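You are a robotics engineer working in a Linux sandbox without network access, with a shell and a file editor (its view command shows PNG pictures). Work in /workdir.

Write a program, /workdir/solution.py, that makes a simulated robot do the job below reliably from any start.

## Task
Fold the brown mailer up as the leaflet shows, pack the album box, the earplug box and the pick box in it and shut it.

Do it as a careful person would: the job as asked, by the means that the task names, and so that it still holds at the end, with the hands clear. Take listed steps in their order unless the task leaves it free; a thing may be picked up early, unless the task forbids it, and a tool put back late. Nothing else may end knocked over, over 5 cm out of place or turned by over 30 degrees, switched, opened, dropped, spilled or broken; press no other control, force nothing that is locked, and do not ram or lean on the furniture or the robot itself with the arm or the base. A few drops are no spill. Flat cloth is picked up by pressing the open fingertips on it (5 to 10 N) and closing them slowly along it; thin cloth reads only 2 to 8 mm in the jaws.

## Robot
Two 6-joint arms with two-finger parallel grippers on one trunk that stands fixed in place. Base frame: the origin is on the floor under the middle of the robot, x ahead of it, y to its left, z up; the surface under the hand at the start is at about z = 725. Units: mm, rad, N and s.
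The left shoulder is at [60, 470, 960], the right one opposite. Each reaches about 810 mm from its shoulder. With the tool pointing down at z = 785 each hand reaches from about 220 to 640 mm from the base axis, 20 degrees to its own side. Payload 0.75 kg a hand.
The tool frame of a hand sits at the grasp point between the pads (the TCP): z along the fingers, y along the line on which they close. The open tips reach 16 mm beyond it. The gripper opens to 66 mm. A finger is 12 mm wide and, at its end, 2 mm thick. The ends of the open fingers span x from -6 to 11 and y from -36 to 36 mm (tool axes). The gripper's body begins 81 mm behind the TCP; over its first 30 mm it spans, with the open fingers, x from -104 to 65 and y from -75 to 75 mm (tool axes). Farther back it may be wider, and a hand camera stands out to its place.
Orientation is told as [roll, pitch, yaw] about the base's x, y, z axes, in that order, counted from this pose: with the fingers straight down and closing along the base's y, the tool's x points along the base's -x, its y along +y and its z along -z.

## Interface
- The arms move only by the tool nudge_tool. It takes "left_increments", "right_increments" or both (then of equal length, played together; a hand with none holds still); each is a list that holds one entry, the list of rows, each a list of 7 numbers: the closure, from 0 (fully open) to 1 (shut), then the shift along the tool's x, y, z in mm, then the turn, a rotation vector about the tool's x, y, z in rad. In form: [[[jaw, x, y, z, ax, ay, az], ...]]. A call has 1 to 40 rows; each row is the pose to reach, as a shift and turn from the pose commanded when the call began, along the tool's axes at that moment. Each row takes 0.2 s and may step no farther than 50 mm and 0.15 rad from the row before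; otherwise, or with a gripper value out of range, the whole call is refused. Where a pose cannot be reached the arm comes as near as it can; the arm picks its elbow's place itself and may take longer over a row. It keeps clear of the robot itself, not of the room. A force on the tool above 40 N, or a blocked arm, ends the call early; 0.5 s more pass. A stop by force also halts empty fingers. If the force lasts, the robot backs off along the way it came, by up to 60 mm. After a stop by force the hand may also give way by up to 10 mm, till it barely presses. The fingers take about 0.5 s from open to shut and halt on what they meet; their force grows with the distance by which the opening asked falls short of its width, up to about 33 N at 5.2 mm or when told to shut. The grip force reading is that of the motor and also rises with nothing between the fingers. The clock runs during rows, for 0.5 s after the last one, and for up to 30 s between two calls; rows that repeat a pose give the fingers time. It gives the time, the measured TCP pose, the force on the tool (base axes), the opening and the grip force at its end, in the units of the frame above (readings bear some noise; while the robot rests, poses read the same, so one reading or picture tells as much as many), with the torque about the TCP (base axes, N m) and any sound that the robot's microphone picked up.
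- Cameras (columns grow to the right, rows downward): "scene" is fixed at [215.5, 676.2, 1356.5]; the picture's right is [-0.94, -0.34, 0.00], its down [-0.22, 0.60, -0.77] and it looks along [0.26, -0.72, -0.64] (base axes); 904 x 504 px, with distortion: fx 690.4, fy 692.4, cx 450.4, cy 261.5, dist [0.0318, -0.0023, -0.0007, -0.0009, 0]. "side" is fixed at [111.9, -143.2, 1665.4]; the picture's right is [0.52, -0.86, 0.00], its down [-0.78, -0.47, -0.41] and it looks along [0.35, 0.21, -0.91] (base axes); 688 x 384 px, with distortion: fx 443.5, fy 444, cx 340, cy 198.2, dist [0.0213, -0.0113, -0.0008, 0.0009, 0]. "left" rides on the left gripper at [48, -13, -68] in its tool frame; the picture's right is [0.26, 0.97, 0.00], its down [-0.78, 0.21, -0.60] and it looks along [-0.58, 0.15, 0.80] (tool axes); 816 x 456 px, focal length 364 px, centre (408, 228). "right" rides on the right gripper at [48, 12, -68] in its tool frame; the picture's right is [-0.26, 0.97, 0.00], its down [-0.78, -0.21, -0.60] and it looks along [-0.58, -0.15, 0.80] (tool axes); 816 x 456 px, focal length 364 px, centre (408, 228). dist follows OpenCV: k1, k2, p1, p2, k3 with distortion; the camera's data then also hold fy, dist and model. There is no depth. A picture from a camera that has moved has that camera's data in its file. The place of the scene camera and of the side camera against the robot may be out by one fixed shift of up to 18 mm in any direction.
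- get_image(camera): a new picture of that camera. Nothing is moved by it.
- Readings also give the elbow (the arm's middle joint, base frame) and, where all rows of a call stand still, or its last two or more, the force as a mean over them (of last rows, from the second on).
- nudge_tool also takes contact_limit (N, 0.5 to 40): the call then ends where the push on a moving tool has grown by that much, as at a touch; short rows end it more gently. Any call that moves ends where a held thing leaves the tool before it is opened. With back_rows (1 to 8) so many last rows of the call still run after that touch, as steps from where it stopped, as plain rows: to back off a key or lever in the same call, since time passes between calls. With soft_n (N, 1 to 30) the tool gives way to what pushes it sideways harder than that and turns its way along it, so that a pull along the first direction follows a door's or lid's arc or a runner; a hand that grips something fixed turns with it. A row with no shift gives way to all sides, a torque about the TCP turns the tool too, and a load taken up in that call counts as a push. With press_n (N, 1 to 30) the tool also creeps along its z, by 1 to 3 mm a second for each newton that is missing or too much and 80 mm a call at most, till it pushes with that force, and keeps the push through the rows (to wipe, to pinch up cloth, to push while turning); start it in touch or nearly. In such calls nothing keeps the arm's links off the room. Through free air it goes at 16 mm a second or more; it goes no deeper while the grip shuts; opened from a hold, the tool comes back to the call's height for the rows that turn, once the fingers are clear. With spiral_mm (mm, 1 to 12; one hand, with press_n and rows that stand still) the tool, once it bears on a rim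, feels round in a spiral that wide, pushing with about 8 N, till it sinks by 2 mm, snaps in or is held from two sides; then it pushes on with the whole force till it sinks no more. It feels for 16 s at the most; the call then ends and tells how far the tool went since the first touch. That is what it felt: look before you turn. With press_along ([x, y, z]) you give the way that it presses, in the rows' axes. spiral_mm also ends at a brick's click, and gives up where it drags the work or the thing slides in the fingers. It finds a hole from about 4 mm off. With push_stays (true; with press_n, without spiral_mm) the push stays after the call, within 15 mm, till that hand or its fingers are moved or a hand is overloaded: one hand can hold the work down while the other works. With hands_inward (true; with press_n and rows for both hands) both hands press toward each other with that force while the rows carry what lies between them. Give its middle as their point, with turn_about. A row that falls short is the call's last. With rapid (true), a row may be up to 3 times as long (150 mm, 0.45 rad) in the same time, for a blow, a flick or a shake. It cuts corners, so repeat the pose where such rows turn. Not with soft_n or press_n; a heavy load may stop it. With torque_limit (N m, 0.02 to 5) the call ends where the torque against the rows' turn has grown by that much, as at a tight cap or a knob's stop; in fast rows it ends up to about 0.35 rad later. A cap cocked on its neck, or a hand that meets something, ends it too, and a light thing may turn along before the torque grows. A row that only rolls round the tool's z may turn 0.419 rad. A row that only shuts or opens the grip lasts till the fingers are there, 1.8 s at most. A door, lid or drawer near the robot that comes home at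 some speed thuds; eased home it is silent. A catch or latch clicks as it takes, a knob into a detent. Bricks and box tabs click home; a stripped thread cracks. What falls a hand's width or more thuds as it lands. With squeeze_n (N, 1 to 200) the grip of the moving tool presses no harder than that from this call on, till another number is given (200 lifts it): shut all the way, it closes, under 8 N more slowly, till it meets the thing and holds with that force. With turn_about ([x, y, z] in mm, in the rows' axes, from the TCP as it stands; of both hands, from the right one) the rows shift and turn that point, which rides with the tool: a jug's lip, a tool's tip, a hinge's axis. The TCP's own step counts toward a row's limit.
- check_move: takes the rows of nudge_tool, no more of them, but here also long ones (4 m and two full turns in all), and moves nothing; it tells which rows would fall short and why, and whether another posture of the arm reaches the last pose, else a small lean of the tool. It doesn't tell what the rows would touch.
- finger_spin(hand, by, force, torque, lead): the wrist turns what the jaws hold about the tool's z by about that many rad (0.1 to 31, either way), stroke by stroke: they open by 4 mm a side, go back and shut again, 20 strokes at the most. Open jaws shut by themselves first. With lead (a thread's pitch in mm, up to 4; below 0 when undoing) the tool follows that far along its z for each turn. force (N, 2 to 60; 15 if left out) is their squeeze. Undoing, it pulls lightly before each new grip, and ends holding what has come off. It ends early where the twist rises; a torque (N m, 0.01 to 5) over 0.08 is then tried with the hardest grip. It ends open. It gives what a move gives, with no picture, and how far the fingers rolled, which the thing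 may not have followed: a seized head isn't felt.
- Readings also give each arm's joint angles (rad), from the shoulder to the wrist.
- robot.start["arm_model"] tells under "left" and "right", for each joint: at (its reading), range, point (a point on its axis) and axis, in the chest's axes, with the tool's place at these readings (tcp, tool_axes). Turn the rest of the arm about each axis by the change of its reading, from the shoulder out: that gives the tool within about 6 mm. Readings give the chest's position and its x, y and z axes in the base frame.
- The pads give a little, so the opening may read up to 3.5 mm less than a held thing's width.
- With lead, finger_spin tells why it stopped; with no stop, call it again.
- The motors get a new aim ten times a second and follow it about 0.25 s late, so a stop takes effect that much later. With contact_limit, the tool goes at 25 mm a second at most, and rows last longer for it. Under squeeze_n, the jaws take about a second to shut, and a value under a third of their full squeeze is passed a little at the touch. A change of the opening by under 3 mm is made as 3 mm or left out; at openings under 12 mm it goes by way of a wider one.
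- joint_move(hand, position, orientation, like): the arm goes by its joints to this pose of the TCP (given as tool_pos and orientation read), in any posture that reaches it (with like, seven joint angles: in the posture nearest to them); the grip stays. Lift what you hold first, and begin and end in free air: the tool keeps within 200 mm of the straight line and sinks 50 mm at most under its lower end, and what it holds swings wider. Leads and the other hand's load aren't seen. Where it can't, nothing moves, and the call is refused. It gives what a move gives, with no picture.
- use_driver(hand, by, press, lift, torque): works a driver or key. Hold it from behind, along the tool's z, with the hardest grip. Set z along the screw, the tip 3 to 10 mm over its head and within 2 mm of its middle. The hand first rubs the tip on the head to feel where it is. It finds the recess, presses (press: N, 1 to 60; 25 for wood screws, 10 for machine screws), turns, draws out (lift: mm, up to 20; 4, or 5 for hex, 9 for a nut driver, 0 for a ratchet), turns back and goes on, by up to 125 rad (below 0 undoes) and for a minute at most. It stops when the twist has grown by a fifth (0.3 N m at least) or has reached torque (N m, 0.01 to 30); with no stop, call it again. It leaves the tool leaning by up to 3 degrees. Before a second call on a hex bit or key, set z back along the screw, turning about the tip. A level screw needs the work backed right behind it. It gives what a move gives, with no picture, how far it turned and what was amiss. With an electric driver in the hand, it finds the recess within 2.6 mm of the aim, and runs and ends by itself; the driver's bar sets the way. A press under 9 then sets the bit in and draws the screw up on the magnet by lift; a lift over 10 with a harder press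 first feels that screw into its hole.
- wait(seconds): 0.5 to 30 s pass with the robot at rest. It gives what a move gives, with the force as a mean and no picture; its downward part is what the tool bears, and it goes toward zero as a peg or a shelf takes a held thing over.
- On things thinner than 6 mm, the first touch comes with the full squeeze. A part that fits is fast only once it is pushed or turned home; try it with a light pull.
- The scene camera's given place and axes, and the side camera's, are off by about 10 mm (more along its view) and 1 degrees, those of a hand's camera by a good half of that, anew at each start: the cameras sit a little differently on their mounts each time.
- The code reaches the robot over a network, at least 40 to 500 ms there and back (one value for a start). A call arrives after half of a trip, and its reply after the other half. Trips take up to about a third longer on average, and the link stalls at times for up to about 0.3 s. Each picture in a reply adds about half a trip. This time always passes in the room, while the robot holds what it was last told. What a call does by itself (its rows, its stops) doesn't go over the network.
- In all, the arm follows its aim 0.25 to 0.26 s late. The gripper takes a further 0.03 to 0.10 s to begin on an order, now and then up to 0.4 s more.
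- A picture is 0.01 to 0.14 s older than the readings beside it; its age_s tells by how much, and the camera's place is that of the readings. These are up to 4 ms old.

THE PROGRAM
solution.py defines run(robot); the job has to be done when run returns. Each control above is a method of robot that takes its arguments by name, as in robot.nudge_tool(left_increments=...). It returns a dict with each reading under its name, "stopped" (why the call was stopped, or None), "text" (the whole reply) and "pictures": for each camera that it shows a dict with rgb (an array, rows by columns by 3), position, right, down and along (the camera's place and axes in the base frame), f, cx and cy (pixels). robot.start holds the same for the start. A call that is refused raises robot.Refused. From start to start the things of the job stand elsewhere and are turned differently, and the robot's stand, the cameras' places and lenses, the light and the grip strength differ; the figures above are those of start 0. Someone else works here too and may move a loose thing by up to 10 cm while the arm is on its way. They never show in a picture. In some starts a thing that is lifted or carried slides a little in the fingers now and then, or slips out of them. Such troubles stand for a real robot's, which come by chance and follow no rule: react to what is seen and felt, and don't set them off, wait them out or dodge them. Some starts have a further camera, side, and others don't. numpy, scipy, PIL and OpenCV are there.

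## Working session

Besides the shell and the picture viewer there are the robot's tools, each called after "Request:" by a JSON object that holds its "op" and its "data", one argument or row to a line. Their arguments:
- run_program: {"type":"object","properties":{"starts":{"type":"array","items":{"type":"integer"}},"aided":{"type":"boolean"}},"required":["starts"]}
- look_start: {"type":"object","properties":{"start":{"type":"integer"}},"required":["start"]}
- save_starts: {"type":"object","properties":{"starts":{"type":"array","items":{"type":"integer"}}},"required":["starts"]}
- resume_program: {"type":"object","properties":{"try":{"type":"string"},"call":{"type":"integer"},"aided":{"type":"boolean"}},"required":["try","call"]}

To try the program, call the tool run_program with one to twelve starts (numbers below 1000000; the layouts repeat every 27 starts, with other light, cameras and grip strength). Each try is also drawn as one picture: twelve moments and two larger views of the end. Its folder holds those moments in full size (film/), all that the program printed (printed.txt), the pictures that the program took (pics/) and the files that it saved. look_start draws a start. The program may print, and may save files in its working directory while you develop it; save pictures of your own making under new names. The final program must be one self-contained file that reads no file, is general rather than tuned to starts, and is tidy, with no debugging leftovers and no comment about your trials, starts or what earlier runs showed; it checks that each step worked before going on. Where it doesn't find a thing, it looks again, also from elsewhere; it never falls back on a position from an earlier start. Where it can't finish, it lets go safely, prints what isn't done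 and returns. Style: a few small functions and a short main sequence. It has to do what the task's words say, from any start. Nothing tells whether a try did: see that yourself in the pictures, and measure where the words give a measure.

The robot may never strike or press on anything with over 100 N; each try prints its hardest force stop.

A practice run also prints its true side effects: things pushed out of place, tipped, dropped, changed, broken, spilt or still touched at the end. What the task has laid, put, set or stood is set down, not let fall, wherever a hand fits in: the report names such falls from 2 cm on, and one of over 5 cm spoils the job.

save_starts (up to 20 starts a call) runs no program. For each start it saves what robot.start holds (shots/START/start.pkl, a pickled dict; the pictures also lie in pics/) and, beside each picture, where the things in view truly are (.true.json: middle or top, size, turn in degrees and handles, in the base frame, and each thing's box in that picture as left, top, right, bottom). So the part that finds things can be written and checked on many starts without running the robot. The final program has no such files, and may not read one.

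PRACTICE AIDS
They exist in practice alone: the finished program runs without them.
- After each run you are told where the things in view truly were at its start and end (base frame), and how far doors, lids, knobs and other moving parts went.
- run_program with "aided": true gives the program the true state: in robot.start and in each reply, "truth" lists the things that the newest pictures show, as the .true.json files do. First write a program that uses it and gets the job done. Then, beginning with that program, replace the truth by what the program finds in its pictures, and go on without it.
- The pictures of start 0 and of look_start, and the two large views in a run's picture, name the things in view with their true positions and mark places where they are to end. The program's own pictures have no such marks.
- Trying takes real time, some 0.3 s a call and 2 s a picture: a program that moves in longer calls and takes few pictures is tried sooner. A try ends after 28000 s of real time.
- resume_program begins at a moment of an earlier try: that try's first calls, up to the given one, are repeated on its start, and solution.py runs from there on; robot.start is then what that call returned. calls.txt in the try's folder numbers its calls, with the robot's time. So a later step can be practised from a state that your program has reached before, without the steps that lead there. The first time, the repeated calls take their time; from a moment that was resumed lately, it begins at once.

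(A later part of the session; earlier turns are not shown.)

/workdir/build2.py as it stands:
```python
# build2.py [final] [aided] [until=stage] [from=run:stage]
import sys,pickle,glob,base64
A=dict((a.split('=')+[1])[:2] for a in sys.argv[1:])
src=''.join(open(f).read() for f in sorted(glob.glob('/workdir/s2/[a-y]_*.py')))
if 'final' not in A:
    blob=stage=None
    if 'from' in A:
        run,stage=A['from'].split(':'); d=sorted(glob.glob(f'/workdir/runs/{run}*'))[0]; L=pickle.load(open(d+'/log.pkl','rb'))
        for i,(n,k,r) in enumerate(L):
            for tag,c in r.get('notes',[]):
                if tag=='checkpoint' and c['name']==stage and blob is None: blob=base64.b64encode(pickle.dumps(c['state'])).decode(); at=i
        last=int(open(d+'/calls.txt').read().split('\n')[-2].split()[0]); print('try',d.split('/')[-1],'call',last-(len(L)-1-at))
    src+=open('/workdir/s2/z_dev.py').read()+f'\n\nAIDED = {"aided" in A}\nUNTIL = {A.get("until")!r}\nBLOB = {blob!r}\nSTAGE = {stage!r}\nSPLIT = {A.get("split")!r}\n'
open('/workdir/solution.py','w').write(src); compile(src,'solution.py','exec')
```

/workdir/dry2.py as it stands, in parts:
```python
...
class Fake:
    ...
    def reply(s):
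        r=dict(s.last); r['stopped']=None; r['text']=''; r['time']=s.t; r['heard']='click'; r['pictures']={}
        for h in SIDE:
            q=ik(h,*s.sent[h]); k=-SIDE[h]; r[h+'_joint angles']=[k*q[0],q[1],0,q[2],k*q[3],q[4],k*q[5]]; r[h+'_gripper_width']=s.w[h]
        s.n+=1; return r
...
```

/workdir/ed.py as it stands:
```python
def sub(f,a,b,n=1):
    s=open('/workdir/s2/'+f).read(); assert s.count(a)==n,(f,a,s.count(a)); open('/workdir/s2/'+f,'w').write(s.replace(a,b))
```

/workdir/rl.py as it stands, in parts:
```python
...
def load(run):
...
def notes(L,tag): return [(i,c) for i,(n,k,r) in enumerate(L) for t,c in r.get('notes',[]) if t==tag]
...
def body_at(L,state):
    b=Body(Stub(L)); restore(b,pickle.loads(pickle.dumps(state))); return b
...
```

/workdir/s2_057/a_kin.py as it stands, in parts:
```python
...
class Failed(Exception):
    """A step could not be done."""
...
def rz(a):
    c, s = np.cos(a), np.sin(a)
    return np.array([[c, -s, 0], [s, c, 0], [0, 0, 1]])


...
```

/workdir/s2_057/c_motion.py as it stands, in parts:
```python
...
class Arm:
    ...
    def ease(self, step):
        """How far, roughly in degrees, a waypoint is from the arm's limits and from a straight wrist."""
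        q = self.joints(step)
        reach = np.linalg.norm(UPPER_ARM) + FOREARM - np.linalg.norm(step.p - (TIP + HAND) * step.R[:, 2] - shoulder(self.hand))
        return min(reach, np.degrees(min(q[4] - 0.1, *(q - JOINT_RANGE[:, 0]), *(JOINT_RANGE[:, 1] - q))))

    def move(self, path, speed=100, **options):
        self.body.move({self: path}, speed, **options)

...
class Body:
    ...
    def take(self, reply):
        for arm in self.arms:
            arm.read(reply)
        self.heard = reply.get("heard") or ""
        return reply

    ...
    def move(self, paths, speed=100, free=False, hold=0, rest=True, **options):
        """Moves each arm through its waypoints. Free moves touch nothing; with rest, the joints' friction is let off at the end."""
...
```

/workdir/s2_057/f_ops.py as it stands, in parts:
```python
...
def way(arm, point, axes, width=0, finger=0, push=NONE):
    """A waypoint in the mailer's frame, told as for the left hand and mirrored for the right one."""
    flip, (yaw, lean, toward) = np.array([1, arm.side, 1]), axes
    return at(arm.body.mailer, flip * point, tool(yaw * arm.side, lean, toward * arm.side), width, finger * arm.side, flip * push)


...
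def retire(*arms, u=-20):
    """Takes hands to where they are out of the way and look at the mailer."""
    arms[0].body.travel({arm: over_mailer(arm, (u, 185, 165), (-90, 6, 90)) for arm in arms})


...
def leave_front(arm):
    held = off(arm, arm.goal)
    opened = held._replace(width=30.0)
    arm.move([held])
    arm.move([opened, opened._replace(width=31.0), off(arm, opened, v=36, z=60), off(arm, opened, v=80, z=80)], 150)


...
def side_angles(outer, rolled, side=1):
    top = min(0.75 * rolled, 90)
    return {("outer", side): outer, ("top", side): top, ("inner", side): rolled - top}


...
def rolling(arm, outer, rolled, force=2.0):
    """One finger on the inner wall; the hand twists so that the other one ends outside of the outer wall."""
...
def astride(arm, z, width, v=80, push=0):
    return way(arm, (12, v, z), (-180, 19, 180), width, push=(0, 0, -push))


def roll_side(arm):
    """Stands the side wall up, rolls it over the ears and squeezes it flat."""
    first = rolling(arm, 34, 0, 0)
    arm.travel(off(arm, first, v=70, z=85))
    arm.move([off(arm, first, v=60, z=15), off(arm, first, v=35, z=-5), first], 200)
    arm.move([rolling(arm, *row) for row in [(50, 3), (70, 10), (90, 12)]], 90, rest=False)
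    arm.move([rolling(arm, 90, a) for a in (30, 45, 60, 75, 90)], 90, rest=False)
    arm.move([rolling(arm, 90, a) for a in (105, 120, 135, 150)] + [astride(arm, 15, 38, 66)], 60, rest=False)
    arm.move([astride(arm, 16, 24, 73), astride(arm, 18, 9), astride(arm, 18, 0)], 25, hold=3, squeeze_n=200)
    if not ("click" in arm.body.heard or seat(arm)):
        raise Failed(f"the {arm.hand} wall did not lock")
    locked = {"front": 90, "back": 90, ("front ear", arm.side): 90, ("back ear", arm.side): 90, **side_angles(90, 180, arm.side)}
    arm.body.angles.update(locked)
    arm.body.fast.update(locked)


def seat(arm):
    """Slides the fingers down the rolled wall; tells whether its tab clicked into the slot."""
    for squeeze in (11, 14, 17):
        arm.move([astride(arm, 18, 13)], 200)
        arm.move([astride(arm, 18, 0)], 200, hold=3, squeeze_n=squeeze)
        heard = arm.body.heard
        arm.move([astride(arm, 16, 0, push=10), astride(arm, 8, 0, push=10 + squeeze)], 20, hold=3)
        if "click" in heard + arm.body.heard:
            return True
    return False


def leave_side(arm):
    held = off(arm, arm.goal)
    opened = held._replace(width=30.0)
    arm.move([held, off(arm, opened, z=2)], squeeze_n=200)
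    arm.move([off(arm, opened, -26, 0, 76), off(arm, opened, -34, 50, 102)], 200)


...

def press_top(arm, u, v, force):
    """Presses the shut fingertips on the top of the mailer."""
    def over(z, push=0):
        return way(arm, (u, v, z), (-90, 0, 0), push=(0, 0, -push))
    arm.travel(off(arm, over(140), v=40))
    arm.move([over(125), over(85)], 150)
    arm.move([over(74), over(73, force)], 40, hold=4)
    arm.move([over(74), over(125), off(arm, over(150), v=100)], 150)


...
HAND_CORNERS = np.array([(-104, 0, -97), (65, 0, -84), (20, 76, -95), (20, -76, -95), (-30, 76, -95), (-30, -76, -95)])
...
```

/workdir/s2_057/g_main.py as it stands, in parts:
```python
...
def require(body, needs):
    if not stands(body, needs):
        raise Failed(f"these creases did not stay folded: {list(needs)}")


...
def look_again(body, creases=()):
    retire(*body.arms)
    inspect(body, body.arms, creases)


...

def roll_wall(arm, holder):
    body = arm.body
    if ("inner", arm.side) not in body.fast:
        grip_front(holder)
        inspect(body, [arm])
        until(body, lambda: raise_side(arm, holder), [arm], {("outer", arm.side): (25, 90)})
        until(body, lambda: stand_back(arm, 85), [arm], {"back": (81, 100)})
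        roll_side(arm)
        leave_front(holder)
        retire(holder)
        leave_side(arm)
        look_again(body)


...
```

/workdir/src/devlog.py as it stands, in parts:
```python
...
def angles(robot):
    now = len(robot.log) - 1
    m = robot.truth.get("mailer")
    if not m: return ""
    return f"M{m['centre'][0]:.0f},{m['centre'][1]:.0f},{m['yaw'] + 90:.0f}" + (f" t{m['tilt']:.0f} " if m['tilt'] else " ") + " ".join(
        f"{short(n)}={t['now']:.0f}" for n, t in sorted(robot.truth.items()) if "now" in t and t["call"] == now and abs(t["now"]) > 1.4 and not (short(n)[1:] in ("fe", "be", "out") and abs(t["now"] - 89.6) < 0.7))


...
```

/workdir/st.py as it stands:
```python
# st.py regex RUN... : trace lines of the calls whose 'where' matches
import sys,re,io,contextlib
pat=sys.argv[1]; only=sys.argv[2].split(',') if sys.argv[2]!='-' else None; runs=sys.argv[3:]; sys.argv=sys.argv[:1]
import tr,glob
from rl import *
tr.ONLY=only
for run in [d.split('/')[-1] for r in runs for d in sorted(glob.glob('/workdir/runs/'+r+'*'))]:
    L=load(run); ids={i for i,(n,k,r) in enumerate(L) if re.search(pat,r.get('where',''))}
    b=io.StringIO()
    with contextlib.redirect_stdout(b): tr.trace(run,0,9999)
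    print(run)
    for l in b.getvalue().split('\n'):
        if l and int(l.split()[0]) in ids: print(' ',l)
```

View /workdir/runs/057_start1099/film.png

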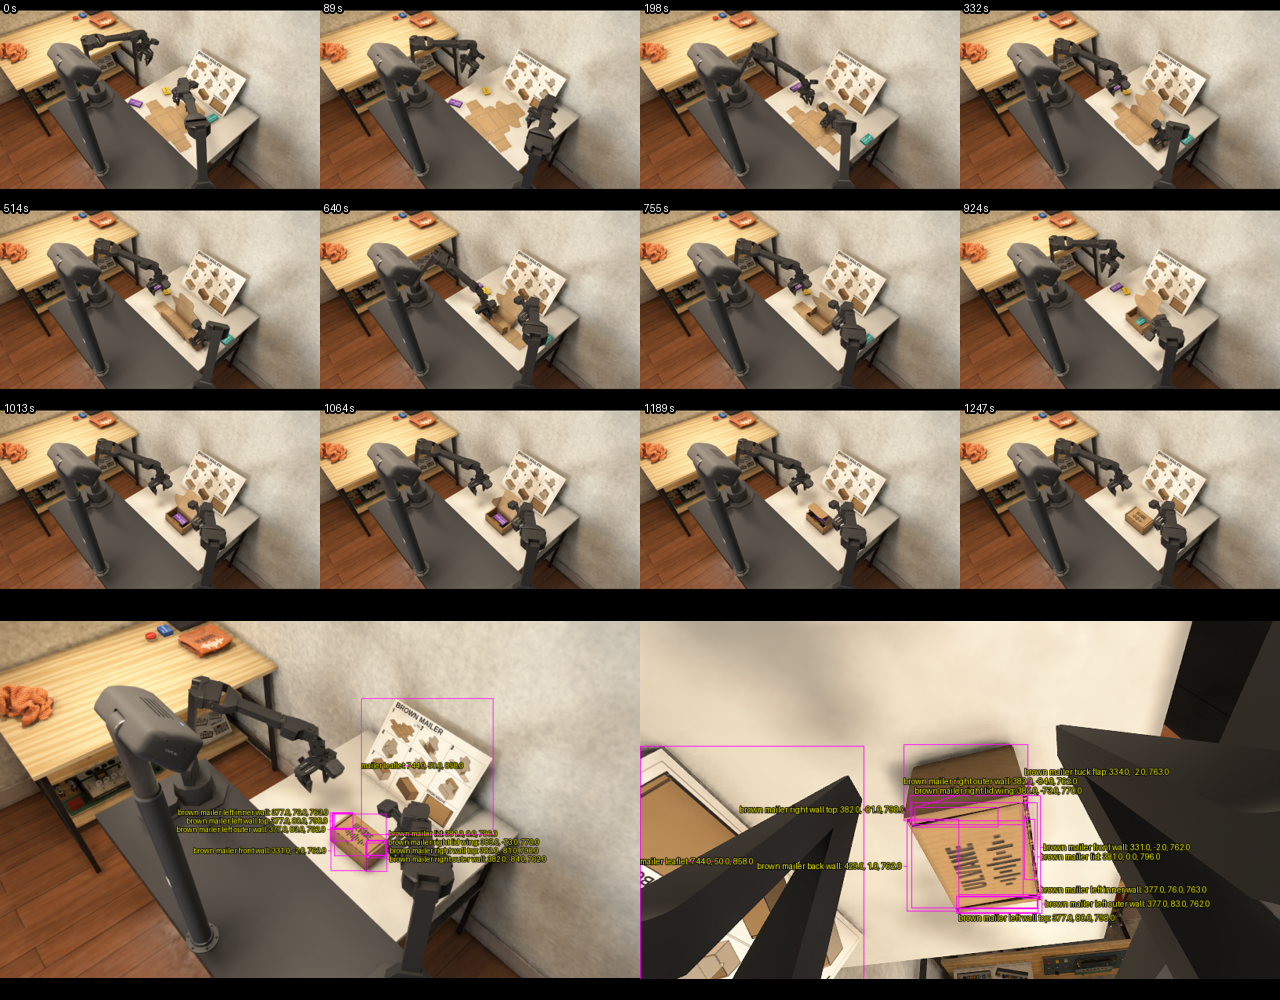

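```bash
cd /workdir; cp solution.py sol_057_final.py; ls runs/057_start1088 runs/057_start1088/film; ls runs/057_start1088/pics | grep png | tail -62 | tr '\n' ' '; sed -n '340,410p' runs/057_start1088/calls.txt | tr '\n' ';'
```

```text
runs/057_start1088:
calls.txt
film
film.png
pics
printed.txt
solution.py

runs/057_start1088/film:
00_0s.png
01_59s.png
02_134s.png
03_202s.png
04_346s.png
05_491s.png
06_564s.png
07_630s.png
08_764s.png
09_841s.png
10_942s.png
11_978s.png
293_right.png 298_scene.png 299_side.png 300_right.png 306_scene.png 307_side.png 308_right.png 314_scene.png 315_side.png 316_right.png 320_scene.png 321_side.png 322_left.png 323_right.png 328_scene.png 329_side.png 330_right.png 338_scene.png 339_side.png 340_right.png 346_scene.png 347_side.png 348_right.png 372_scene.png 373_side.png 374_left.png 375_right.png 380_scene.png 381_side.png 382_right.png 390_scene.png 391_side.png 392_right.png 400_scene.png 401_side.png 402_right.png 410_scene.png 411_side.png 412_left.png 413_right.png 418_scene.png 419_side.png 420_right.png 428_scene.png 429_side.png 430_right.png 438_scene.png 439_side.png 440_right.png 448_scene.png 449_side.png 450_left.png 451_right.png 456_scene.png 457_side.png 458_right.png 466_scene.png 467_side.png 468_right.png 476_scene.png 477_side.png 478_right.png 340 750.4 s get_image;341 750.6 s get_image;342 750.9 s get_image;343 756.8 s nudge_tool;344 759.4 s nudge_tool;345 762.3 s nudge_tool;346 764.4 s nudge_tool;347 764.5 s get_image;348 764.8 s get_image;349 765.0 s get_image;350 770.6 s nudge_tool;351 772.9 s nudge_tool;352 775.1 s nudge_tool;353 777.3 s nudge_tool;354 780.7 s nudge_tool;355 783.8 s nudge_tool;356 788.4 s nudge_tool;357 788.6 s get_image;358 788.8 s get_image;359 789.0 s get_image;360 794.8 s nudge_tool;361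 797.0 s nudge_tool;362 799.2 s nudge_tool;363 801.4 s nudge_tool;364 804.9 s nudge_tool;365 807.9 s nudge_tool;366 812.5 s nudge_tool;367 812.6 s get_image;368 812.9 s get_image;369 813.1 s get_image;370 816.1 s nudge_tool;371 819.0 s nudge_tool;372 819.8 s joint_move;373 821.4 s nudge_tool;374 823.6 s nudge_tool;375 824.5 s joint_move;376 827.3 s nudge_tool;377 827.4 s get_image;378 827.7 s get_image;379 827.9 s get_image;380 828.1 s get_image;381 833.8 s nudge_tool;382 836.2 s nudge_tool;383 839.2 s nudge_tool;384 841.1 s nudge_tool;385 841.2 s get_image;386 841.4 s get_image;387 841.6 s get_image;388 847.1 s nudge_tool;389 849.3 s nudge_tool;390 851.6 s nudge_tool;391 853.8 s nudge_tool;392 857.2 s nudge_tool;393 860.3 s nudge_tool;394 865.0 s nudge_tool;395 865.1 s get_image;396 865.3 s get_image;397 865.5 s get_image;398 871.2 s nudge_tool;399 873.5 s nudge_tool;400 875.7 s nudge_tool;401 878.0 s nudge_tool;402 881.4 s nudge_tool;403 884.4 s nudge_tool;404 889.1 s nudge_tool;405 889.2 s get_image;406 889.4 s get_image;407 889.7 s get_image;408 892.8 s nudge_tool;409 895.6 s nudge_tool;410 896.4 s joint_move;
```

```bash
cd /workdir && python3 - <<'E'
import cv2,numpy as np
d='runs/057_start1088/pics/'
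fs=['346_scene','348_right','372_scene','373_side','374_left','375_right']
ims=[cv2.imread(d+f+'.png') for f in fs]
ims=[cv2.resize(i,(800,448)) for i in ims]
cv2.imwrite('pics/m.png',np.vstack([np.hstack(ims[i:i+2]) for i in (0,2,4)]))
E
sed -n '300,339p' runs/057_start1088/calls.txt | tr '\n' ';'; python3 st.py 'roll_side' 'top,inner,outer' 056_start28[01] | cut -c1-170
```

```text
300 649.2 s nudge_tool;301 651.4 s nudge_tool;302 653.6 s nudge_tool;303 657.1 s nudge_tool;304 660.3 s nudge_tool;305 665.0 s nudge_tool;306 665.1 s get_image;307 665.3 s get_image;308 665.5 s get_image;309 671.1 s nudge_tool;310 674.1 s nudge_tool;311 678.2 s nudge_tool;312 681.6 s nudge_tool;313 686.3 s nudge_tool;314 686.4 s get_image;315 686.6 s get_image;316 686.8 s get_image;317 691.6 s nudge_tool;318 694.2 s nudge_tool;319 697.9 s nudge_tool;320 704.3 s nudge_tool;321 707.8 s nudge_tool;322 710.7 s nudge_tool;323 712.4 s nudge_tool;324 714.9 s nudge_tool;325 717.9 s nudge_tool;326 720.2 s nudge_tool;327 722.7 s nudge_tool;328 725.9 s nudge_tool;329 727.7 s nudge_tool;330 730.0 s nudge_tool;331 733.4 s nudge_tool;332 735.6 s nudge_tool;333 738.5 s nudge_tool;334 739.3 s joint_move;335 741.5 s nudge_tool;336 744.8 s nudge_tool;337 745.6 s joint_move;338 750.0 s nudge_tool;339 750.1 s get_image;056_start280
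  336 travel r(4,-257,155.2)(-62,-258,155.3)F(4,0,-2) |M372,0,-1 
  337 roll_side r(-1,-202,73.4)(-67,-197,73.1)F(-3,-10,5) |M375,3,2 Router=34 Rtop=2 Rinner=2
  338 roll_side r(-7,-73,125.6)(-65,-92,100.3)F(-3,-5,1) |M375,2,2 Router=90 Rtop=8 Rinner=7
  339 roll_side r(1,-39,75.3)(-1,-98,56.4)F(-4,-5,4) |M375,2,2 Router=88 Rtop=83 Rinner=12
  340 roll_side r(8,-48,17.9)(7,-85,17.7)F(-2,-5,3) |M375,2,1 Router=89 Rtop=94 Rinner=62
  341 roll_side r(7,-74,18.9)(7,-83,18.8)F(2,6,-2) |M376,2,1 Router=90 Rtop=70 Rinner=110
  342 seat r(7,-73,18.8)(7,-84,18.8)F(-0,1,0) |M375,1,1 Router=90 Rtop=74 Rinner=106
  343 seat r(7,-75,19.5)(7,-83,19.4)F(0,1,0) |M375,1,1 Router=90 Rtop=75 Rinner=105
  344 seat r(8,-73,5.5)(8,-82,5.5)F(0,2,17) |M375,0,0 Router=90 Rtop=91 Rinner=89 click
  394 travel l(-1,257,156.5)(-67,256,156.5)F(3,-1,-2) |M374,3,-1 Router=90 Rtop=89 Rinner=90
  395 roll_side l(-0,187,71.6)(-66,187,71.9)F(-2,1,-1) |M374,3,-1 Router=90 Rtop=89 Rinner=90 Louter=41
  396 roll_side l(-1,72,125.5)(-58,93,100.4)F(-4,5,2) |M374,3,-1 Router=90 Rtop=89 Rinner=90 Linner=8 Ltop=9 Louter=90
  397 roll_side l(6,37,75.9)(5,96,56.7)F(-3,4,3) |M374,3,-1 Router=90 Rtop=89 Rinner=90 Linner=12 Ltop=79 Louter=90
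  398 roll_side l(12,47,17.3)(12,84,17.3)F(-4,6,4) |M374,4,-1 Router=90 Rtop=89 Rinner=90 Linner=57 Ltop=98 Louter=89
  399 roll_side l(13,74,19.5)(13,83,19.4)F(3,-6,0) |M375,4,-1 Router=90 Rtop=89 Rinner=90 Linner=109 Ltop=71 Louter=90
  400 seat l(11,73,18.4)(11,85,18.4)F(1,-3,0) |M375,4,-1 Router=90 Rtop=89 Rinner=90 Linner=104 Ltop=76 Louter=90
  401 seat l(10,75,18.5)(10,83,18.5)F(-1,2,0) |M375,4,-1 Router=90 Rtop=89 Rinner=90 Linner=104 Ltop=76 Louter=90
  402 seat l(12,75,14.9)(12,83,14.9)F(-6,6,27) |M375,4,-1 Router=90 Rtop=89 Rinner=90 Linner=97 Ltop=83 Louter=90 click
056_start281
  414 travel r(3,-258,155.5)(-62,-259,155.7)F(2,0,-2) |M372,-4,-1 
  415 roll_side r(4,-188,75.8)(-61,-189,75.4)F(-2,-1,2) |M372,-4,-1 Router=40
  416 roll_side r(-1,-72,126.0)(-58,-94,100.9)F(-3,-4,2) |M372,-4,-1 Router=90 Rtop=9 Rinner=8
  417 roll_side r(5,-38,75.7)(5,-97,56.7)F(-3,-5,3) |M372,-4,0 Router=90 Rtop=80 Rinner=11
  418 roll_side r(13,-48,15.7)(13,-85,15.8)F(-3,-6,4) |M372,-4,0 Router=89 Rtop=96 Rinner=60
  419 roll_side r(13,-75,18.4)(13,-84,18.3)F(3,4,-4) |M373,-4,0 Router=90 Rtop=70 Rinner=110
  420 seat r(11,-75,17.0)(11,-88,17.0)F(1,2,-2) |M372,-4,0 Router=90 Rtop=77 Rinner=103
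  421 seat r(12,-75,17.3)(12,-83,17.3)F(-2,-3,-0) |M372,-5,-1 Router=90 Rtop=77 Rinner=104
  422 seat r(11,-75,6.6)(11,-83,6.6)F(-1,0,18) |M372,-5,0 Router=90 Rtop=83 Rinner=98 click
  472 travel l(1,258,156.8)(-65,258,156.8)F(1,-1,-0) |M375,-4,0 Router=90 Rtop=86 Rinner=94
  473 roll_side l(1,187,70.5)(-65,187,70.9)F(-3,2,0) |M375,-3,0 Router=90 Rtop=86 Louter=40 Rinner=94
  474 roll_side l(-1,70,127.8)(-58,91,102.5)F(-4,5,2) |M376,-3,0 Router=90 Rtop=86 Ltop=9 Linner=8 Louter=90 Rinner=94
  475 roll_side l(7,36,75.4)(7,95,56.2)F(-4,4,2) |M376,-3,0 Router=90 Rtop=86 Ltop=81 Linner=11 Louter=90 Rinner=94
  476 roll_side l(15,46,16.8)(15,83,16.7)F(-4,6,3) |M376,-3,0 Router=90 Rtop=86 Ltop=98 Linner=58 Louter=89 Rinner=94
  477 roll_side l(14,73,18.1)(14,82,18.0)F(3,-7,-2) |M376,-3,-1 Router=90 Rtop=86 Ltop=70 Linner=110 Louter=90 Rinner=94
  478 seat l(13,72,18.3)(13,85,18.2)F(3,-4,-2) |M376,-3,-1 Router=90 Rtop=86 Ltop=69 Linner=110 Louter=90 Rinner=94
  479 seat l(13,73,17.6)(13,81,17.6)F(2,-4,-0) |M376,-2,0 Router=90 Rtop=86 Ltop=71 Linner=109 Louter=90 Rinner=94
  480 seat l(14,72,8.7)(14,81,8.7)F(1,-0,19) |M376,-2,0 Router=90 Rtop=86 Ltop=82 Linner=98 Louter=90 Rinner=94 click
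```

View /workdir/pics/m.png

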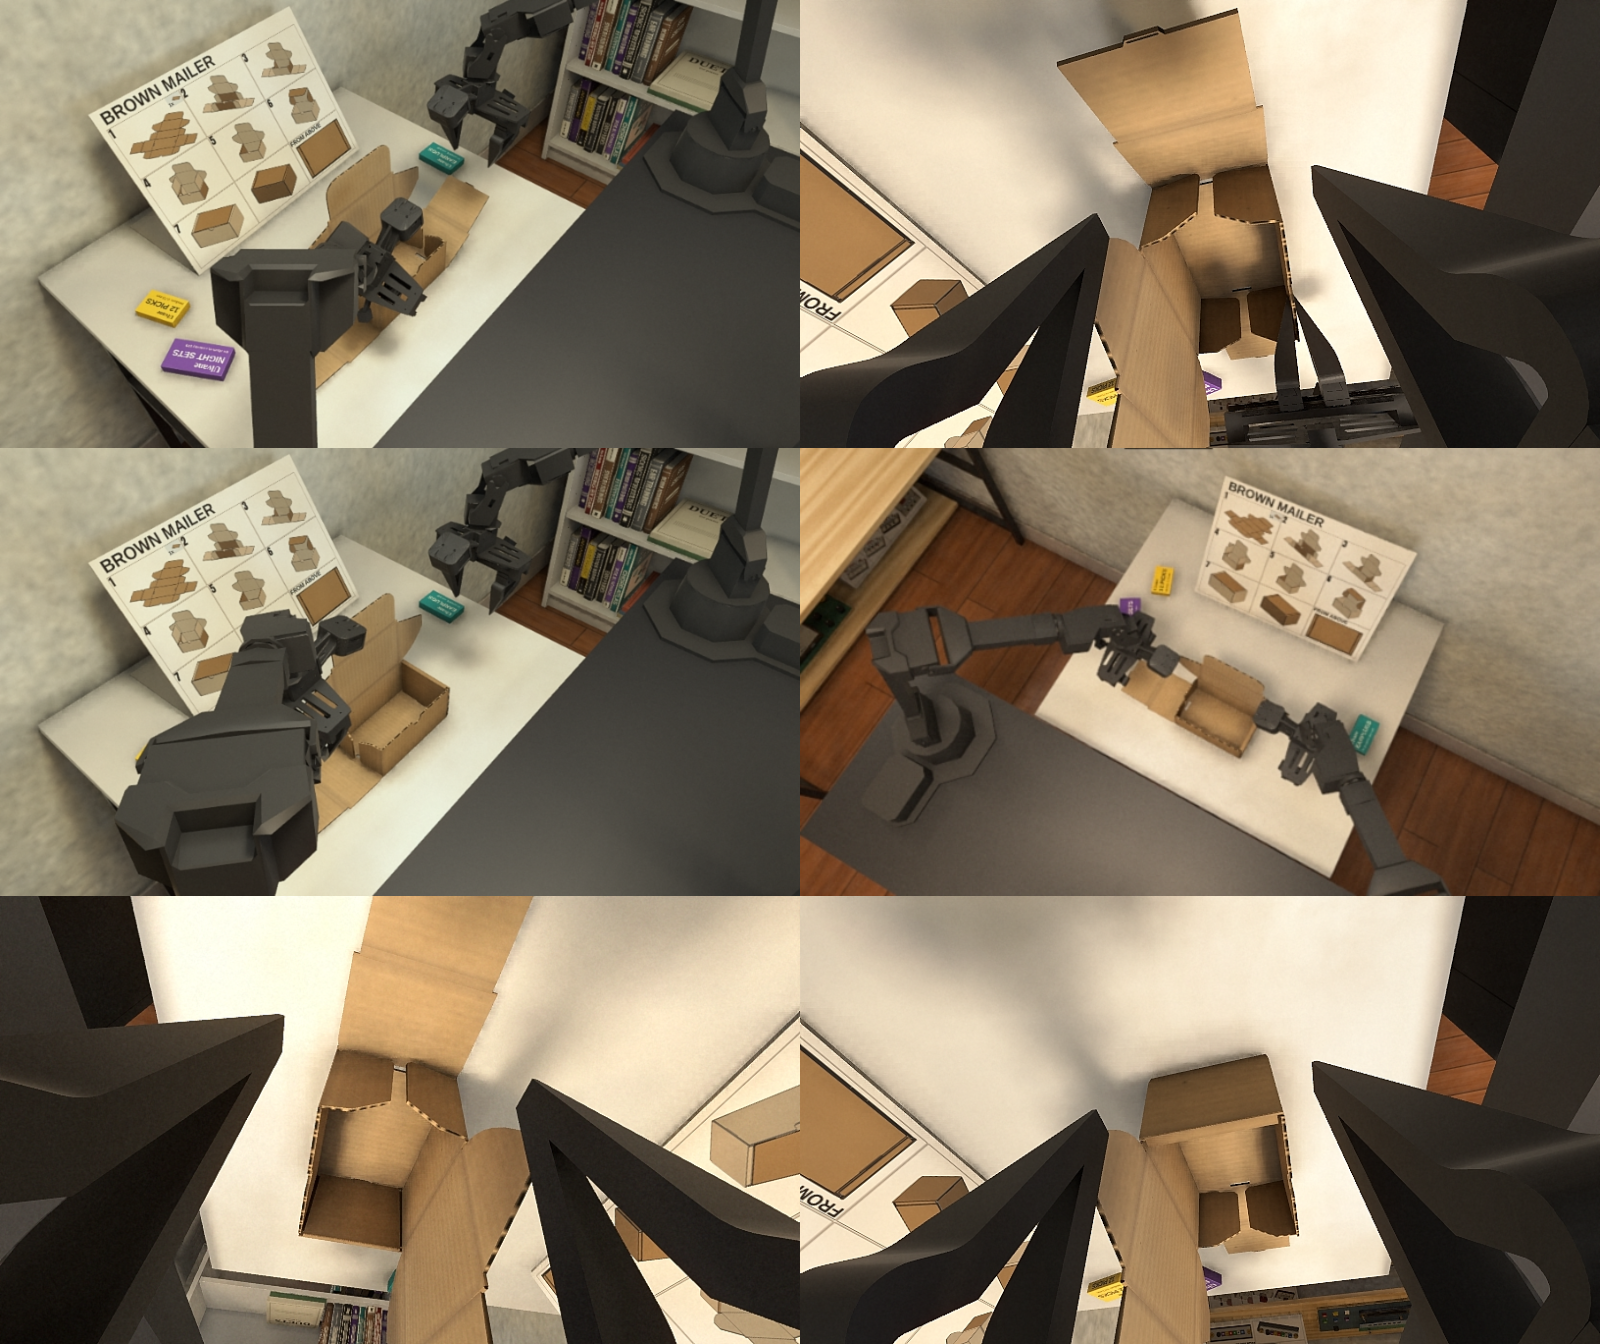

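```bash
cd /workdir && grep -n joint_move runs/057_start1099/calls.txt; n=$(grep joint_move runs/057_start1099/calls.txt | sed -n 3p | cut -d' ' -f1); sed -n "$((n-26)),$((n+1))p" runs/057_start1099/calls.txt | tr '\n' ';'; echo; python3 - <<'E'
import pickle,glob,numpy as np,collections
# the largest force readings at the ends of calls, by op
M=collections.defaultdict(list)
for d in sorted(glob.glob('/workdir/runs/056_*')):
    L=pickle.load(open(d+'/log.pkl','rb'))
    for n,k,r in L:
        if n=='nudge_tool':
            for h in('left','right'):
                if h+'_increments' in k: M['/'.join(r['where'].split('/')[-2:])].append(np.linalg.norm(r[h+'_contact_force']))
for k,v in sorted(M.items(),key=lambda kv:-max(kv[1]))[:14]: print(k,len(v),np.sort(v)[::-1][:6].round())
L=pickle.load(open('/workdir/runs/056_start280/log.pkl','rb')); t=None
for i,(n,k,r) in enumerate(L):
    if 'lift_front' in r.get('where','') : print(i,r['where'].split('/')[-1],[len(v[0]) for a,v in k.items() if 'incr' in a],round(r.get('time',0)-(t or 0),1),end='; ')
    t=r.get('time',t)
E
```

```text
1:1 1.1 s joint_move
2:2 2.5 s joint_move
182:182 360.7 s joint_move
185:185 366.9 s joint_move
156 304.1 s get_image;157 307.3 s nudge_tool;158 309.7 s nudge_tool;159 311.7 s nudge_tool;160 315.2 s nudge_tool;161 318.0 s nudge_tool;162 324.2 s nudge_tool;163 328.0 s nudge_tool;164 331.6 s nudge_tool;165 331.6 s get_image;166 331.8 s get_image;167 331.9 s get_image;168 335.1 s nudge_tool;169 337.8 s nudge_tool;170 337.9 s get_image;171 338.1 s get_image;172 338.2 s get_image;173 338.4 s get_image;174 341.6 s nudge_tool;175 344.0 s nudge_tool;176 346.1 s nudge_tool;177 350.5 s nudge_tool;178 352.7 s nudge_tool;179 354.8 s nudge_tool;180 356.7 s nudge_tool;181 359.9 s nudge_tool;182 360.7 s joint_move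;183 362.9 s nudge_tool;
lift_wall/prise_ear 220 [30. 23. 23. 23. 21. 21.]
roll_side/seat 72 [30. 28. 26. 22. 19. 19.]
press_side/press 100 [30. 29. 28. 28. 28. 26.]
raise_wall/press 48 [28. 26. 25. 24. 24. 24.]
prise_ear/press 88 [25. 25. 24. 24. 23. 23.]
press_back/press 100 [24. 22. 22. 20. 20. 19.]
roll_wall/raise_side 168 [21. 21. 20. 20. 19. 19.]
slide_to/drag 52 [19. 19. 18. 18. 18. 18.]
stand_walls/overfold 96 [18. 18. 18. 17. 17. 17.]
press_seams/press_top 72 [17. 16. 16. 16. 15. 15.]
fold_ears/grip_front 48 [16. 15. 15. 15. 15. 14.]
roll_wall/grip_front 48 [16. 16. 16. 15. 15. 14.]
lift_wall/raise_wall 132 [15. 15. 15. 15. 14. 14.]
carry/hover 103 [15. 14. 11. 10.  6.  6.]
178 travel [10] 5.9; 179 press [9] 2.8; 180 press [7] 2.3; 181 travel [19] 4.7; 182 prise_ear [8] 2.4; 183 prise_ear [7] 2.3; 184 prise_ear [16] 4.1; 185 prise_ear [12] 3.3; 186 prise_ear [8] 2.5; 187 let_go [9] 2.7; 188 travel [19, 19] 4.9; 189 look [] -445.4; 190 look [] -445.4; 191 look [] -445.4; 192 look [] -445.4; 193 travel [10] 6.5; 194 press [9] 2.8; 195 press [7] 2.3; 196 travel [19] 4.6; 197 prise_ear [8] 2.5; 198 prise_ear [7] 2.3; 199 prise_ear [16] 4.1; 200 prise_ear [12] 3.3; 201 prise_ear [8] 2.4; 202 let_go [9] 2.7; 203 travel [19, 19] 5.0; 204 look [] -483.9; 205 look [] -483.9; 206 look [] -483.9; 207 look [] -483.9; 208 travel [18] 8.3; 209 press [9] 2.6; 210 press [8] 2.5; 211 travel [20] 4.8; 212 raise_wall [7] 2.4; 213 raise_wall [11] 3.1; 214 raise_wall [40] 8.9; 215 raise_wall [14] 3.7; 216 raise_wall [21] 5.1; 217 raise_wall [10] 2.9; 218 let_go [9] 2.7; 219 travel [23, 23] 5.5; 220 look [] -536.4; 221 look [] -536.4; 222 look [] -536.4; 223 look [] -536.4; 
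```

```bash
cd /workdir && python3 - <<'E'
from ed import sub
sub('c_motion.py','''        self.heard = reply.get("heard") or ""
''','''        self.heard += reply.get("heard") or ""
''')
sub('f_ops.py','''    arm.move([rolling(arm, 90, a) for a in (105, 120, 135, 150)] + [astride(arm, 15, 38, 66)], 60, rest=False)
    arm.move([astride(arm, 16, 24, 73), astride(arm, 18, 9), astride(arm, 18, 0)], 25, hold=3, squeeze_n=200)
    if not ("click" in arm.body.heard or seat(arm)):
        raise Failed(f"the {arm.hand} wall did not lock")
    locked = {"front": 90, "back": 90, ("front ear", arm.side): 90, ("back ear", arm.side): 90, **side_angles(90, 180, arm.side)}
    arm.body.angles.update(locked)
    arm.body.fast.update(locked)


def seat(arm):
    """Slides the fingers down the rolled wall; tells whether its tab clicked into the slot."""
    for squeeze in (11, 14, 17):
        arm.move([astride(arm, 18, 13)], 200)
        arm.move([astride(arm, 18, 0)], 200, hold=3, squeeze_n=squeeze)
        heard = arm.body.heard
        arm.move([astride(arm, 16, 0, push=10), astride(arm, 8, 0, push=10 + squeeze)], 20, hold=3)
        if "click" in heard + arm.body.heard:
            return True
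    return False
''','''    arm.move([rolling(arm, 90, a) for a in (105, 120, 135, 150)] + [astride(arm, 15, 38, 66)], 60, rest=False)
    arm.body.heard = ""
    arm.move([astride(arm, 16, 24, 73), astride(arm, 18, 9), astride(arm, 18, 0)], 25, hold=3, squeeze_n=200)
    arm.body.angles.update(rolled_wall(arm))


def rolled_wall(arm):
    """The creases that a rolled side wall holds."""
    return {"front": 90, "back": 90, ("front ear", arm.side): 90, ("back ear", arm.side): 90, **side_angles(90, 180, arm.side)}


def seat(arm):
    """Slides the fingers down the rolled wall till its tab clicks into the slot."""
    for squeeze in (11, 14, 17):
        if "click" not in arm.body.heard:
            arm.move([astride(arm, 18, 13)], 200)
            arm.move([astride(arm, 18, 0)], 200, hold=3, squeeze_n=squeeze)
            arm.move([astride(arm, 16, 0, push=10), astride(arm, 8, 0, push=10 + squeeze)], 20, hold=3)
    if "click" in arm.body.heard:
        arm.body.fast.update(rolled_wall(arm))
''')
sub('f_ops.py','''def press_top(arm, u, v, force):
    """Presses the shut fingertips on the top of the mailer."""
    def over(z, push=0):
        return way(arm, (u, v, z), (-90, 0, 0), push=(0, 0, -push))
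''','''def press_top(arm, u, v, force, lean=0):
    """Presses the shut fingertips on the top of the mailer; the hand may lean away from the open lid."""
    def over(z, push=0):
        return way(arm, (u, v, z), (-90, lean, 150), push=(0, 0, -push))
''')
sub('g_main.py','''def roll_wall(arm, holder):
    body = arm.body
    if ("inner", arm.side) not in body.fast:
''','''def lock_wall(arm):
    """Presses home a rolled wall whose tab has not clicked, once the pictures show that it stays up."""
    body, outer = arm.body, ("outer", arm.side)
    look_again(body, [outer])
    require(body, {outer: (80, 100)})
    press_top(arm, -8, 79, 14, lean=30)
    body.angles.update(rolled_wall(arm))
    body.fast.update(rolled_wall(arm))
    look_again(body)


def roll_wall(arm, holder):
    body = arm.body
    if body.angles.get(("inner", arm.side), 0) < 45:
''')
sub('g_main.py','''        roll_side(arm)
        leave_front(holder)
        retire(holder)
        leave_side(arm)
        look_again(body)
''','''        roll_side(arm)
        seat(arm)
        leave_front(holder)
        retire(holder)
        leave_side(arm)
        look_again(body)
    if ("inner", arm.side) not in body.fast:
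        lock_wall(arm)
''')
E
python3 - <<'E'
import sys; sys.path.insert(0,'/workdir')
from rl import *
L=load('056_start281'); c=[c for i,c in notes(L,'checkpoint') if c['name']=='bend_lid'][0]; b=body_at(L,c['state'])
for arm in b.arms:
  for lean,tw in((0,150),(30,150),(30,180),(25,160),(35,160)):
    S=[way(arm,(-8,79+v,z),(-90,lean,tw)) for v,z in((40,140),(0,125),(0,73),(100,150))]
    own=lambda s:((s.p+HAND_CORNERS@s.R.T-b.mailer[:3])@rz(b.mailer[3]))
    print(arm.hand,lean,tw,[round(arm.ease(s)) for s in S],own(S[2])[own(S[2])[:,0].argmax()].round(),np.min([(s.p+HAND_CORNERS@s.R.T)[:,0].min() for s in S]).round())
E
```

```text
left 0 150 [43, 36, 31, 51] [ 68.  95. 168.] 290.0
left 30 150 [21, 22, 15, 17] [ 20. 123. 184.] 254.0
left 30 180 [40, 42, 36, 35] [ 10.  45. 193.] 252.0
left 25 160 [31, 33, 26, 27] [ 24. 111. 187.] 257.0
left 35 160 [23, 25, 20, 19] [  6. 118. 189.] 249.0
right 0 150 [42, 35, 31, 51] [ 68. -95. 168.] 289.0
right 30 150 [23, 24, 17, 19] [  20. -123.  184.] 254.0
right 30 180 [42, 43, 37, 37] [ 10. -95. 193.] 252.0
right 25 160 [33, 35, 28, 29] [  24. -111.  187.] 257.0
right 35 160 [25, 27, 22, 21] [   6. -118.  189.] 248.0
```

```bash
cd /workdir && python3 - <<'E'
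from ed import sub
sub('f_ops.py','(-90, lean, 150)','(-90, lean, 180)')
E
python3 build2.py from=056_start281:roll_right until=pack && echo 'seat = lambda arm: None' >> solution.py
```

```text
try 056_start281 call 388
```

Request:
{"op": "resume_program", "data": {
  "try": "056_start281",
  "call": 388,
  "aided": true
}}

```text
start 281: the program ran to its end; ended at 1101 s after 124 calls; force stops 0; side effects: none; picture: runs/058_start281/film.png
truly, at the start (base frame, mm): brown mailer middle [362.0, -7.0, 726.0], turned -56.0 degrees; album box middle [466.0, 290.0, 733.0], turned -95.0 degrees; brown mailer inside top [366.0, -5.0, 728.0], turned -56.0 degrees; earplug box middle [597.0, -161.0, 733.0], turned 3.0 degrees; pick box middle [663.0, 268.0, 733.0], turned -50.0 degrees; brown mailer right front ear middle [350.0, -138.0, 726.0], turned to -0.0 degrees (shut 90.0, open 0.0); brown mailer front wall middle [293.0, -54.0, 726.0], turned to 0.0 degrees (shut 90.0, open 0.0); brown mailer right outer wall middle [429.0, -106.0, 726.0], turned to -0.0 degrees (shut 90.0, open 0.0); brown mailer left back ear middle [375.0, 123.0, 726.0], turned to 0.0 degrees (shut 90.0, open 0.0); brown mailer left lid wing middle [446.0, 167.0, 726.0], turned to 0.0 degrees (shut 90.0, open 0.0); brown mailer right wall top middle [451.0, -138.0, 726.0], turned to -0.0 degrees (shut 90.0, open 0.0); brown mailer left wall top middle [274.0, 124.0, 726.0], turned to -0.0 degrees (shut 90.0, open 0.0); brown mailer left inner wall middle [253.0, 155.0, 726.0], turned to -0.0 degrees (shut 90.0, open 0.0); brown mailer left outer wall middle [296.0, 92.0, 726.0], turned to -0.0 degrees (shut 90.0, open 0.0); brown mailer right inner wall middle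 [472.0, -170.0, 726.0], turned to -0.0 degrees (shut 90.0, open 0.0); brown mailer right back ear middle [488.0, -45.0, 726.0], turned to 0.0 degrees (shut 90.0, open 0.0)
truly, at the end (base frame, mm): brown mailer middle [376.0, 0.0, 726.0], turned -90.0 degrees; album box middle [498.0, 297.0, 733.0], turned 150.0 degrees; brown mailer inside top [380.0, 0.0, 728.0], turned -90.0 degrees; earplug box middle [509.0, -302.0, 733.0], turned 30.0 degrees; pick box middle [663.0, 268.0, 733.0], turned -50.0 degrees; brown mailer right lid wing middle [446.0, -98.0, 839.0], turned to 0.1 degrees (shut 90.0, open 0.0); brown mailer left lid wing middle [448.0, 97.0, 839.0], turned to -0.9 degrees (shut 90.0, open 0.0); brown mailer right wall top middle [375.0, -80.0, 798.0], turned to 90.3 degrees (shut 90.0, open 0.0); brown mailer left wall top middle [376.0, 80.0, 799.0], turned to 69.7 degrees (shut 90.0, open 0.0); brown mailer right outer wall middle [375.0, -83.0, 762.0], turned to 89.6 degrees (shut 90.0, open 0.0); brown mailer left outer wall middle [376.0, 83.0, 762.0], turned to 89.9 degrees (shut 90.0, open 0.0); brown mailer right front ear middle [348.0, -80.0, 760.0], turned to 89.4 degrees (shut 90.0, open 0.0); brown mailer left inner wall middle [376.0, 76.0, 765.0], turned to 108.9 degrees (shut 90.0, open 0.0); brown mailer right inner wall middle [375.0, -76.0, 763.0], turned to 89.1 degrees (shut 90.0, open 0.0); brown mailer left front ear middle [349.0, 80.0, 760.0], turned to 89.5 degrees (shut 90.0, open 0.0); brown mailer right back ear middle [403.0, -80.0, 761.0], turned to 89.4 degrees (shut 90.0, open 0.0)
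truly, parts that move: brown mailer right front ear turns from 90 (shut) to 0 (open) degrees: -0 at the start, -26.8 to 153.4 on the way, 89.4 at the end; brown mailer front wall turns from 90 (shut) to 0 (open) degrees: 0 at the start, 0 to 148.2 on the way, 90.5 at the end; brown mailer right outer wall turns from 90 (shut) to 0 (open) degrees: -0 at the start, -0.1 to 90.3 on the way, 89.6 at the end; brown mailer left back ear turns from 90 (shut) to 0 (open) degrees: 0 at the start, -64.8 to 142.4 on the way, 89.5 at the end; brown mailer left lid wing turns from 90 (shut) to 0 (open) degrees: 0 at the start, -6.5 to 1.5 on the way, -0.9 at the end; brown mailer right wall top turns from 90 (shut) to 0 (open) degrees: -0 at the start, -0 to 95.3 on the way, 90.3 at the end; brown mailer left wall top turns from 90 (shut) to 0 (open) degrees: -0 at the start, -0 to 97.9 on the way, 69.7 at the end; brown mailer left inner wall turns from 90 (shut) to 0 (open) degrees: -0 at the start, -0 to 109.6 on the way, 108.9 at the end
cpu 15
```

```bash
cd /workdir && python3 st.py 'roll_side|lock_wall|leave_side' 'top,inner,outer' 058 | grep -v look | cut -c1-150; python3 an3.py 058 | cut -c1-200 | tail -12
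```

```text
058_start281
  26 travel r(3,-257,156.0)(-63,-258,156.3)F(4,1,-2) |M372,-4,-1 
  27 roll_side r(4,-188,72.7)(-61,-188,72.8)F(-1,-1,-2) |M372,-4,-1 Router=39
  28 roll_side r(-0,-72,124.7)(-57,-93,99.8)F(-4,-4,1) |M372,-4,-1 Rinner=8 Rtop=10 Router=90
  29 roll_side r(6,-37,75.0)(6,-96,56.2)F(-3,-4,2) |M373,-4,-1 Rinner=12 Rtop=82 Router=90
  30 roll_side r(14,-48,15.5)(14,-85,15.7)F(-4,-6,4) |M373,-4,-1 Rinner=60 Rtop=95 Router=89
  31 roll_side r(15,-75,18.4)(15,-83,18.3)F(1,3,-4) |M372,-4,-1 Rinner=109 Rtop=71 Router=90
  35 leave_side r(13,-64,18.5)(13,-93,18.6)F(1,2,-2) |M372,-6,-1 Rinner=106 Rtop=73 Router=90
  36 leave_side r(-20,-115,118.1)(-20,-144,118.2)F(2,4,-2) |M372,-6,-1 Rinner=106 Rtop=73 Router=90
  42 travel l(13,186,164.2)(-53,185,164.3)F(-2,2,-2) r(17,-184,166.0)(-49,-184,165.6)F(4,3,0) |M372,-6,-1 Rinner=106 Rtop=73 Router=90
  47 travel r(-6,-118,139.2)F(1,2,0) |M372,-6,-1 Rinner=106 Rtop=73 Router=90
  48 press_top r(-8,-78,84.2)F(1,0,0) |M372,-6,-1 Rinner=106 Rtop=73 Router=90
  49 press_top r(-7,-78,74.3)F(-1,-1,17) |M372,-6,-1 Rinner=88 Rtop=92 Router=90 click
  50 press_top r(-5,-177,150.3)F(2,3,-1) |M372,-7,-1 Rinner=88 Rtop=92 Router=90
  51 travel l(13,185,166.1)(-53,185,165.7)F(3,-2,0) r(14,-183,164.0)(-52,-184,164.2)F(-2,-2,-2) |M372,-7,-1 Rinner=88 Rtop=92 Router=90
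  71 leave_side r(-15,-64,61.0)(-15,-94,61.0)F(1,1,-0) |M377,-4,-1 Rinner=89 Rtop=91 Router=90
  72 leave_side r(-50,-113,160.6)(-49,-143,160.5)F(2,4,-2) |M377,-4,-1 Rinner=89 Rtop=91 Router=90
  95 travel l(-2,257,156.8)(-68,256,156.6)F(2,-0,-0) |M374,-2,-1 Rinner=89 Rtop=90 Router=90
  96 roll_side l(0,189,70.7)(-66,187,71.1)F(2,0,-3) |M374,-2,-1 Rinner=89 Rtop=90 Router=90 Louter=40
  97 roll_side l(-2,72,126.9)(-59,92,101.5)F(-3,6,2) |M375,-2,-1 Rinner=89 Rtop=90 Linner=7 Ltop=8 Router=90 Louter=90
  98 roll_side l(5,37,74.8)(4,96,55.6)F(-4,6,3) |M375,-1,-1 Rinner=89 Rtop=90 Linner=12 Ltop=80 Router=90 Louter=90
  99 roll_side l(13,46,17.3)(12,83,17.1)F(-4,5,3) |M375,-1,-1 Rinner=89 Rtop=90 Linner=57 Ltop=98 Router=90 Louter=89
  100 roll_side l(14,73,19.0)(13,82,18.9)F(3,-7,-1) |M375,-1,-1 Rinner=89 Rtop=90 Linner=110 Ltop=71 Router=90 Louter=90
  104 leave_side l(14,66,18.4)(14,96,18.6)F(2,-2,-3) |M375,0,0 Rtop=90 Linner=109 Ltop=70 Louter=90
  105 leave_side l(-20,115,119.4)(-20,144,119.3)F(3,-3,-2) |M375,0,0 Rtop=90 Linner=109 Ltop=70 Router=90 Louter=90
  111 travel l(14,186,164.3)(-52,186,164.3)F(1,-1,-0) r(14,-184,164.7)(-52,-184,164.7)F(-2,-3,-0) |M375,0,0 Rinner=89 Rtop=90 Linner=109 Ltop=70 Route
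  116 travel l(-7,119,141.1)F(-2,3,0) |M375,0,0 Rtop=90 Linner=109 Ltop=70 Louter=90
  117 press_top l(-6,79,86.2)F(0,2,1) |M375,0,0 Rtop=90 Linner=109 Ltop=70 Louter=90
  118 press_top l(-8,78,75.8)F(-2,3,19) |M376,0,0 Rtop=90 Linner=108 Ltop=70 Louter=90
  119 press_top l(-6,177,148.9)F(2,-5,-2) |M376,0,0 Rinner=89 Rtop=90 Linner=109 Ltop=70 Router=90 Louter=90
  120 travel l(13,185,164.6)(-53,186,164.6)F(-1,1,0) r(14,-186,165.4)(-52,-185,165.1)F(3,2,-0) |M376,0,0 Rinner=89 Rtop=90 Linner=109 Ltop=70 Router=9
25 ['roll_right'] r M372,-4,-1 e[1.2, -0.9, 0.5] front=90/90 back=87/87 lid=5/6 Lfe=86/76 Lbe=79/81 Rfe=86/77 Rbe=?/92 Router=?/35 Rtop=?/-6 Rinner=1/14 
41 ['roll_right'] lr M372,-6,-1 e[0.5, 0.4, 0.4] front=?/90 back=?/85 lid=?/6 Lfe=86/77 Lbe=79/80 Rfe=90/89 Rbe=89/91 Router=90/93 Rtop=73/93 Rinner=106/90 
46 ['roll_right'] lr M372,-6,-1 e[0.8, 0.9, 0.5] front=?/90 back=?/85 lid=?/6 Lfe=86/77 Lbe=79/76 Rfe=90/89 Rbe=89/93 Router=90/92 Rtop=73/96 Rinner=106/90 
55 ['roll_right'] lr M372,-7,-1 e[-0.0, 0.1, 0.2] lid=?/3 Lfe=86/77 Lbe=79/77 
62 ['bend_lid'] l M375,-4,0 e[-0.7, 1.2, 0.0] lid=5/3 Lfe=86/77 Lbe=?/76 
70 ['bend_lid'] l M377,-4,-1 e[-1.0, 0.1, -0.2] lid=-26/-28 Lfe=86/77 Lbe=?/78 
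77 ['bend_lid'] lr M377,-4,-1 e[-0.9, 0.1, 0.1] lid=?/-28 Lfe=86/78 Lbe=79/80 
84 ['roll_left'] l M374,-3,0 e[1.5, 0.8, 0.4] lid=-25/-26 Lfe=86/78 Lbe=?/82 
94 ['roll_left'] l M374,-2,-1 e[2.5, 1.2, 1.0] lid=-25/-26 Lfe=86/78 Lbe=?/84 Louter=?/38 Ltop=?/5 Linner=1/2 
110 ['roll_left'] lr M375,0,0 e[1.1, 0.8, 0.0] lid=?/-26 Lfe=90/90 Lbe=?/90 Louter=90/91 Ltop=70/88 Linner=109/90 
115 ['roll_left'] lr M375,0,0 e[1.6, 0.4, -0.2] lid=?/-26 Lfe=90/88 Lbe=?/87 Louter=90/91 Ltop=70/91 Linner=109/90 
124 ['roll_left'] lr M376,0,0 e[0.6, 0.5, -0.3] lid=?/-26 
```

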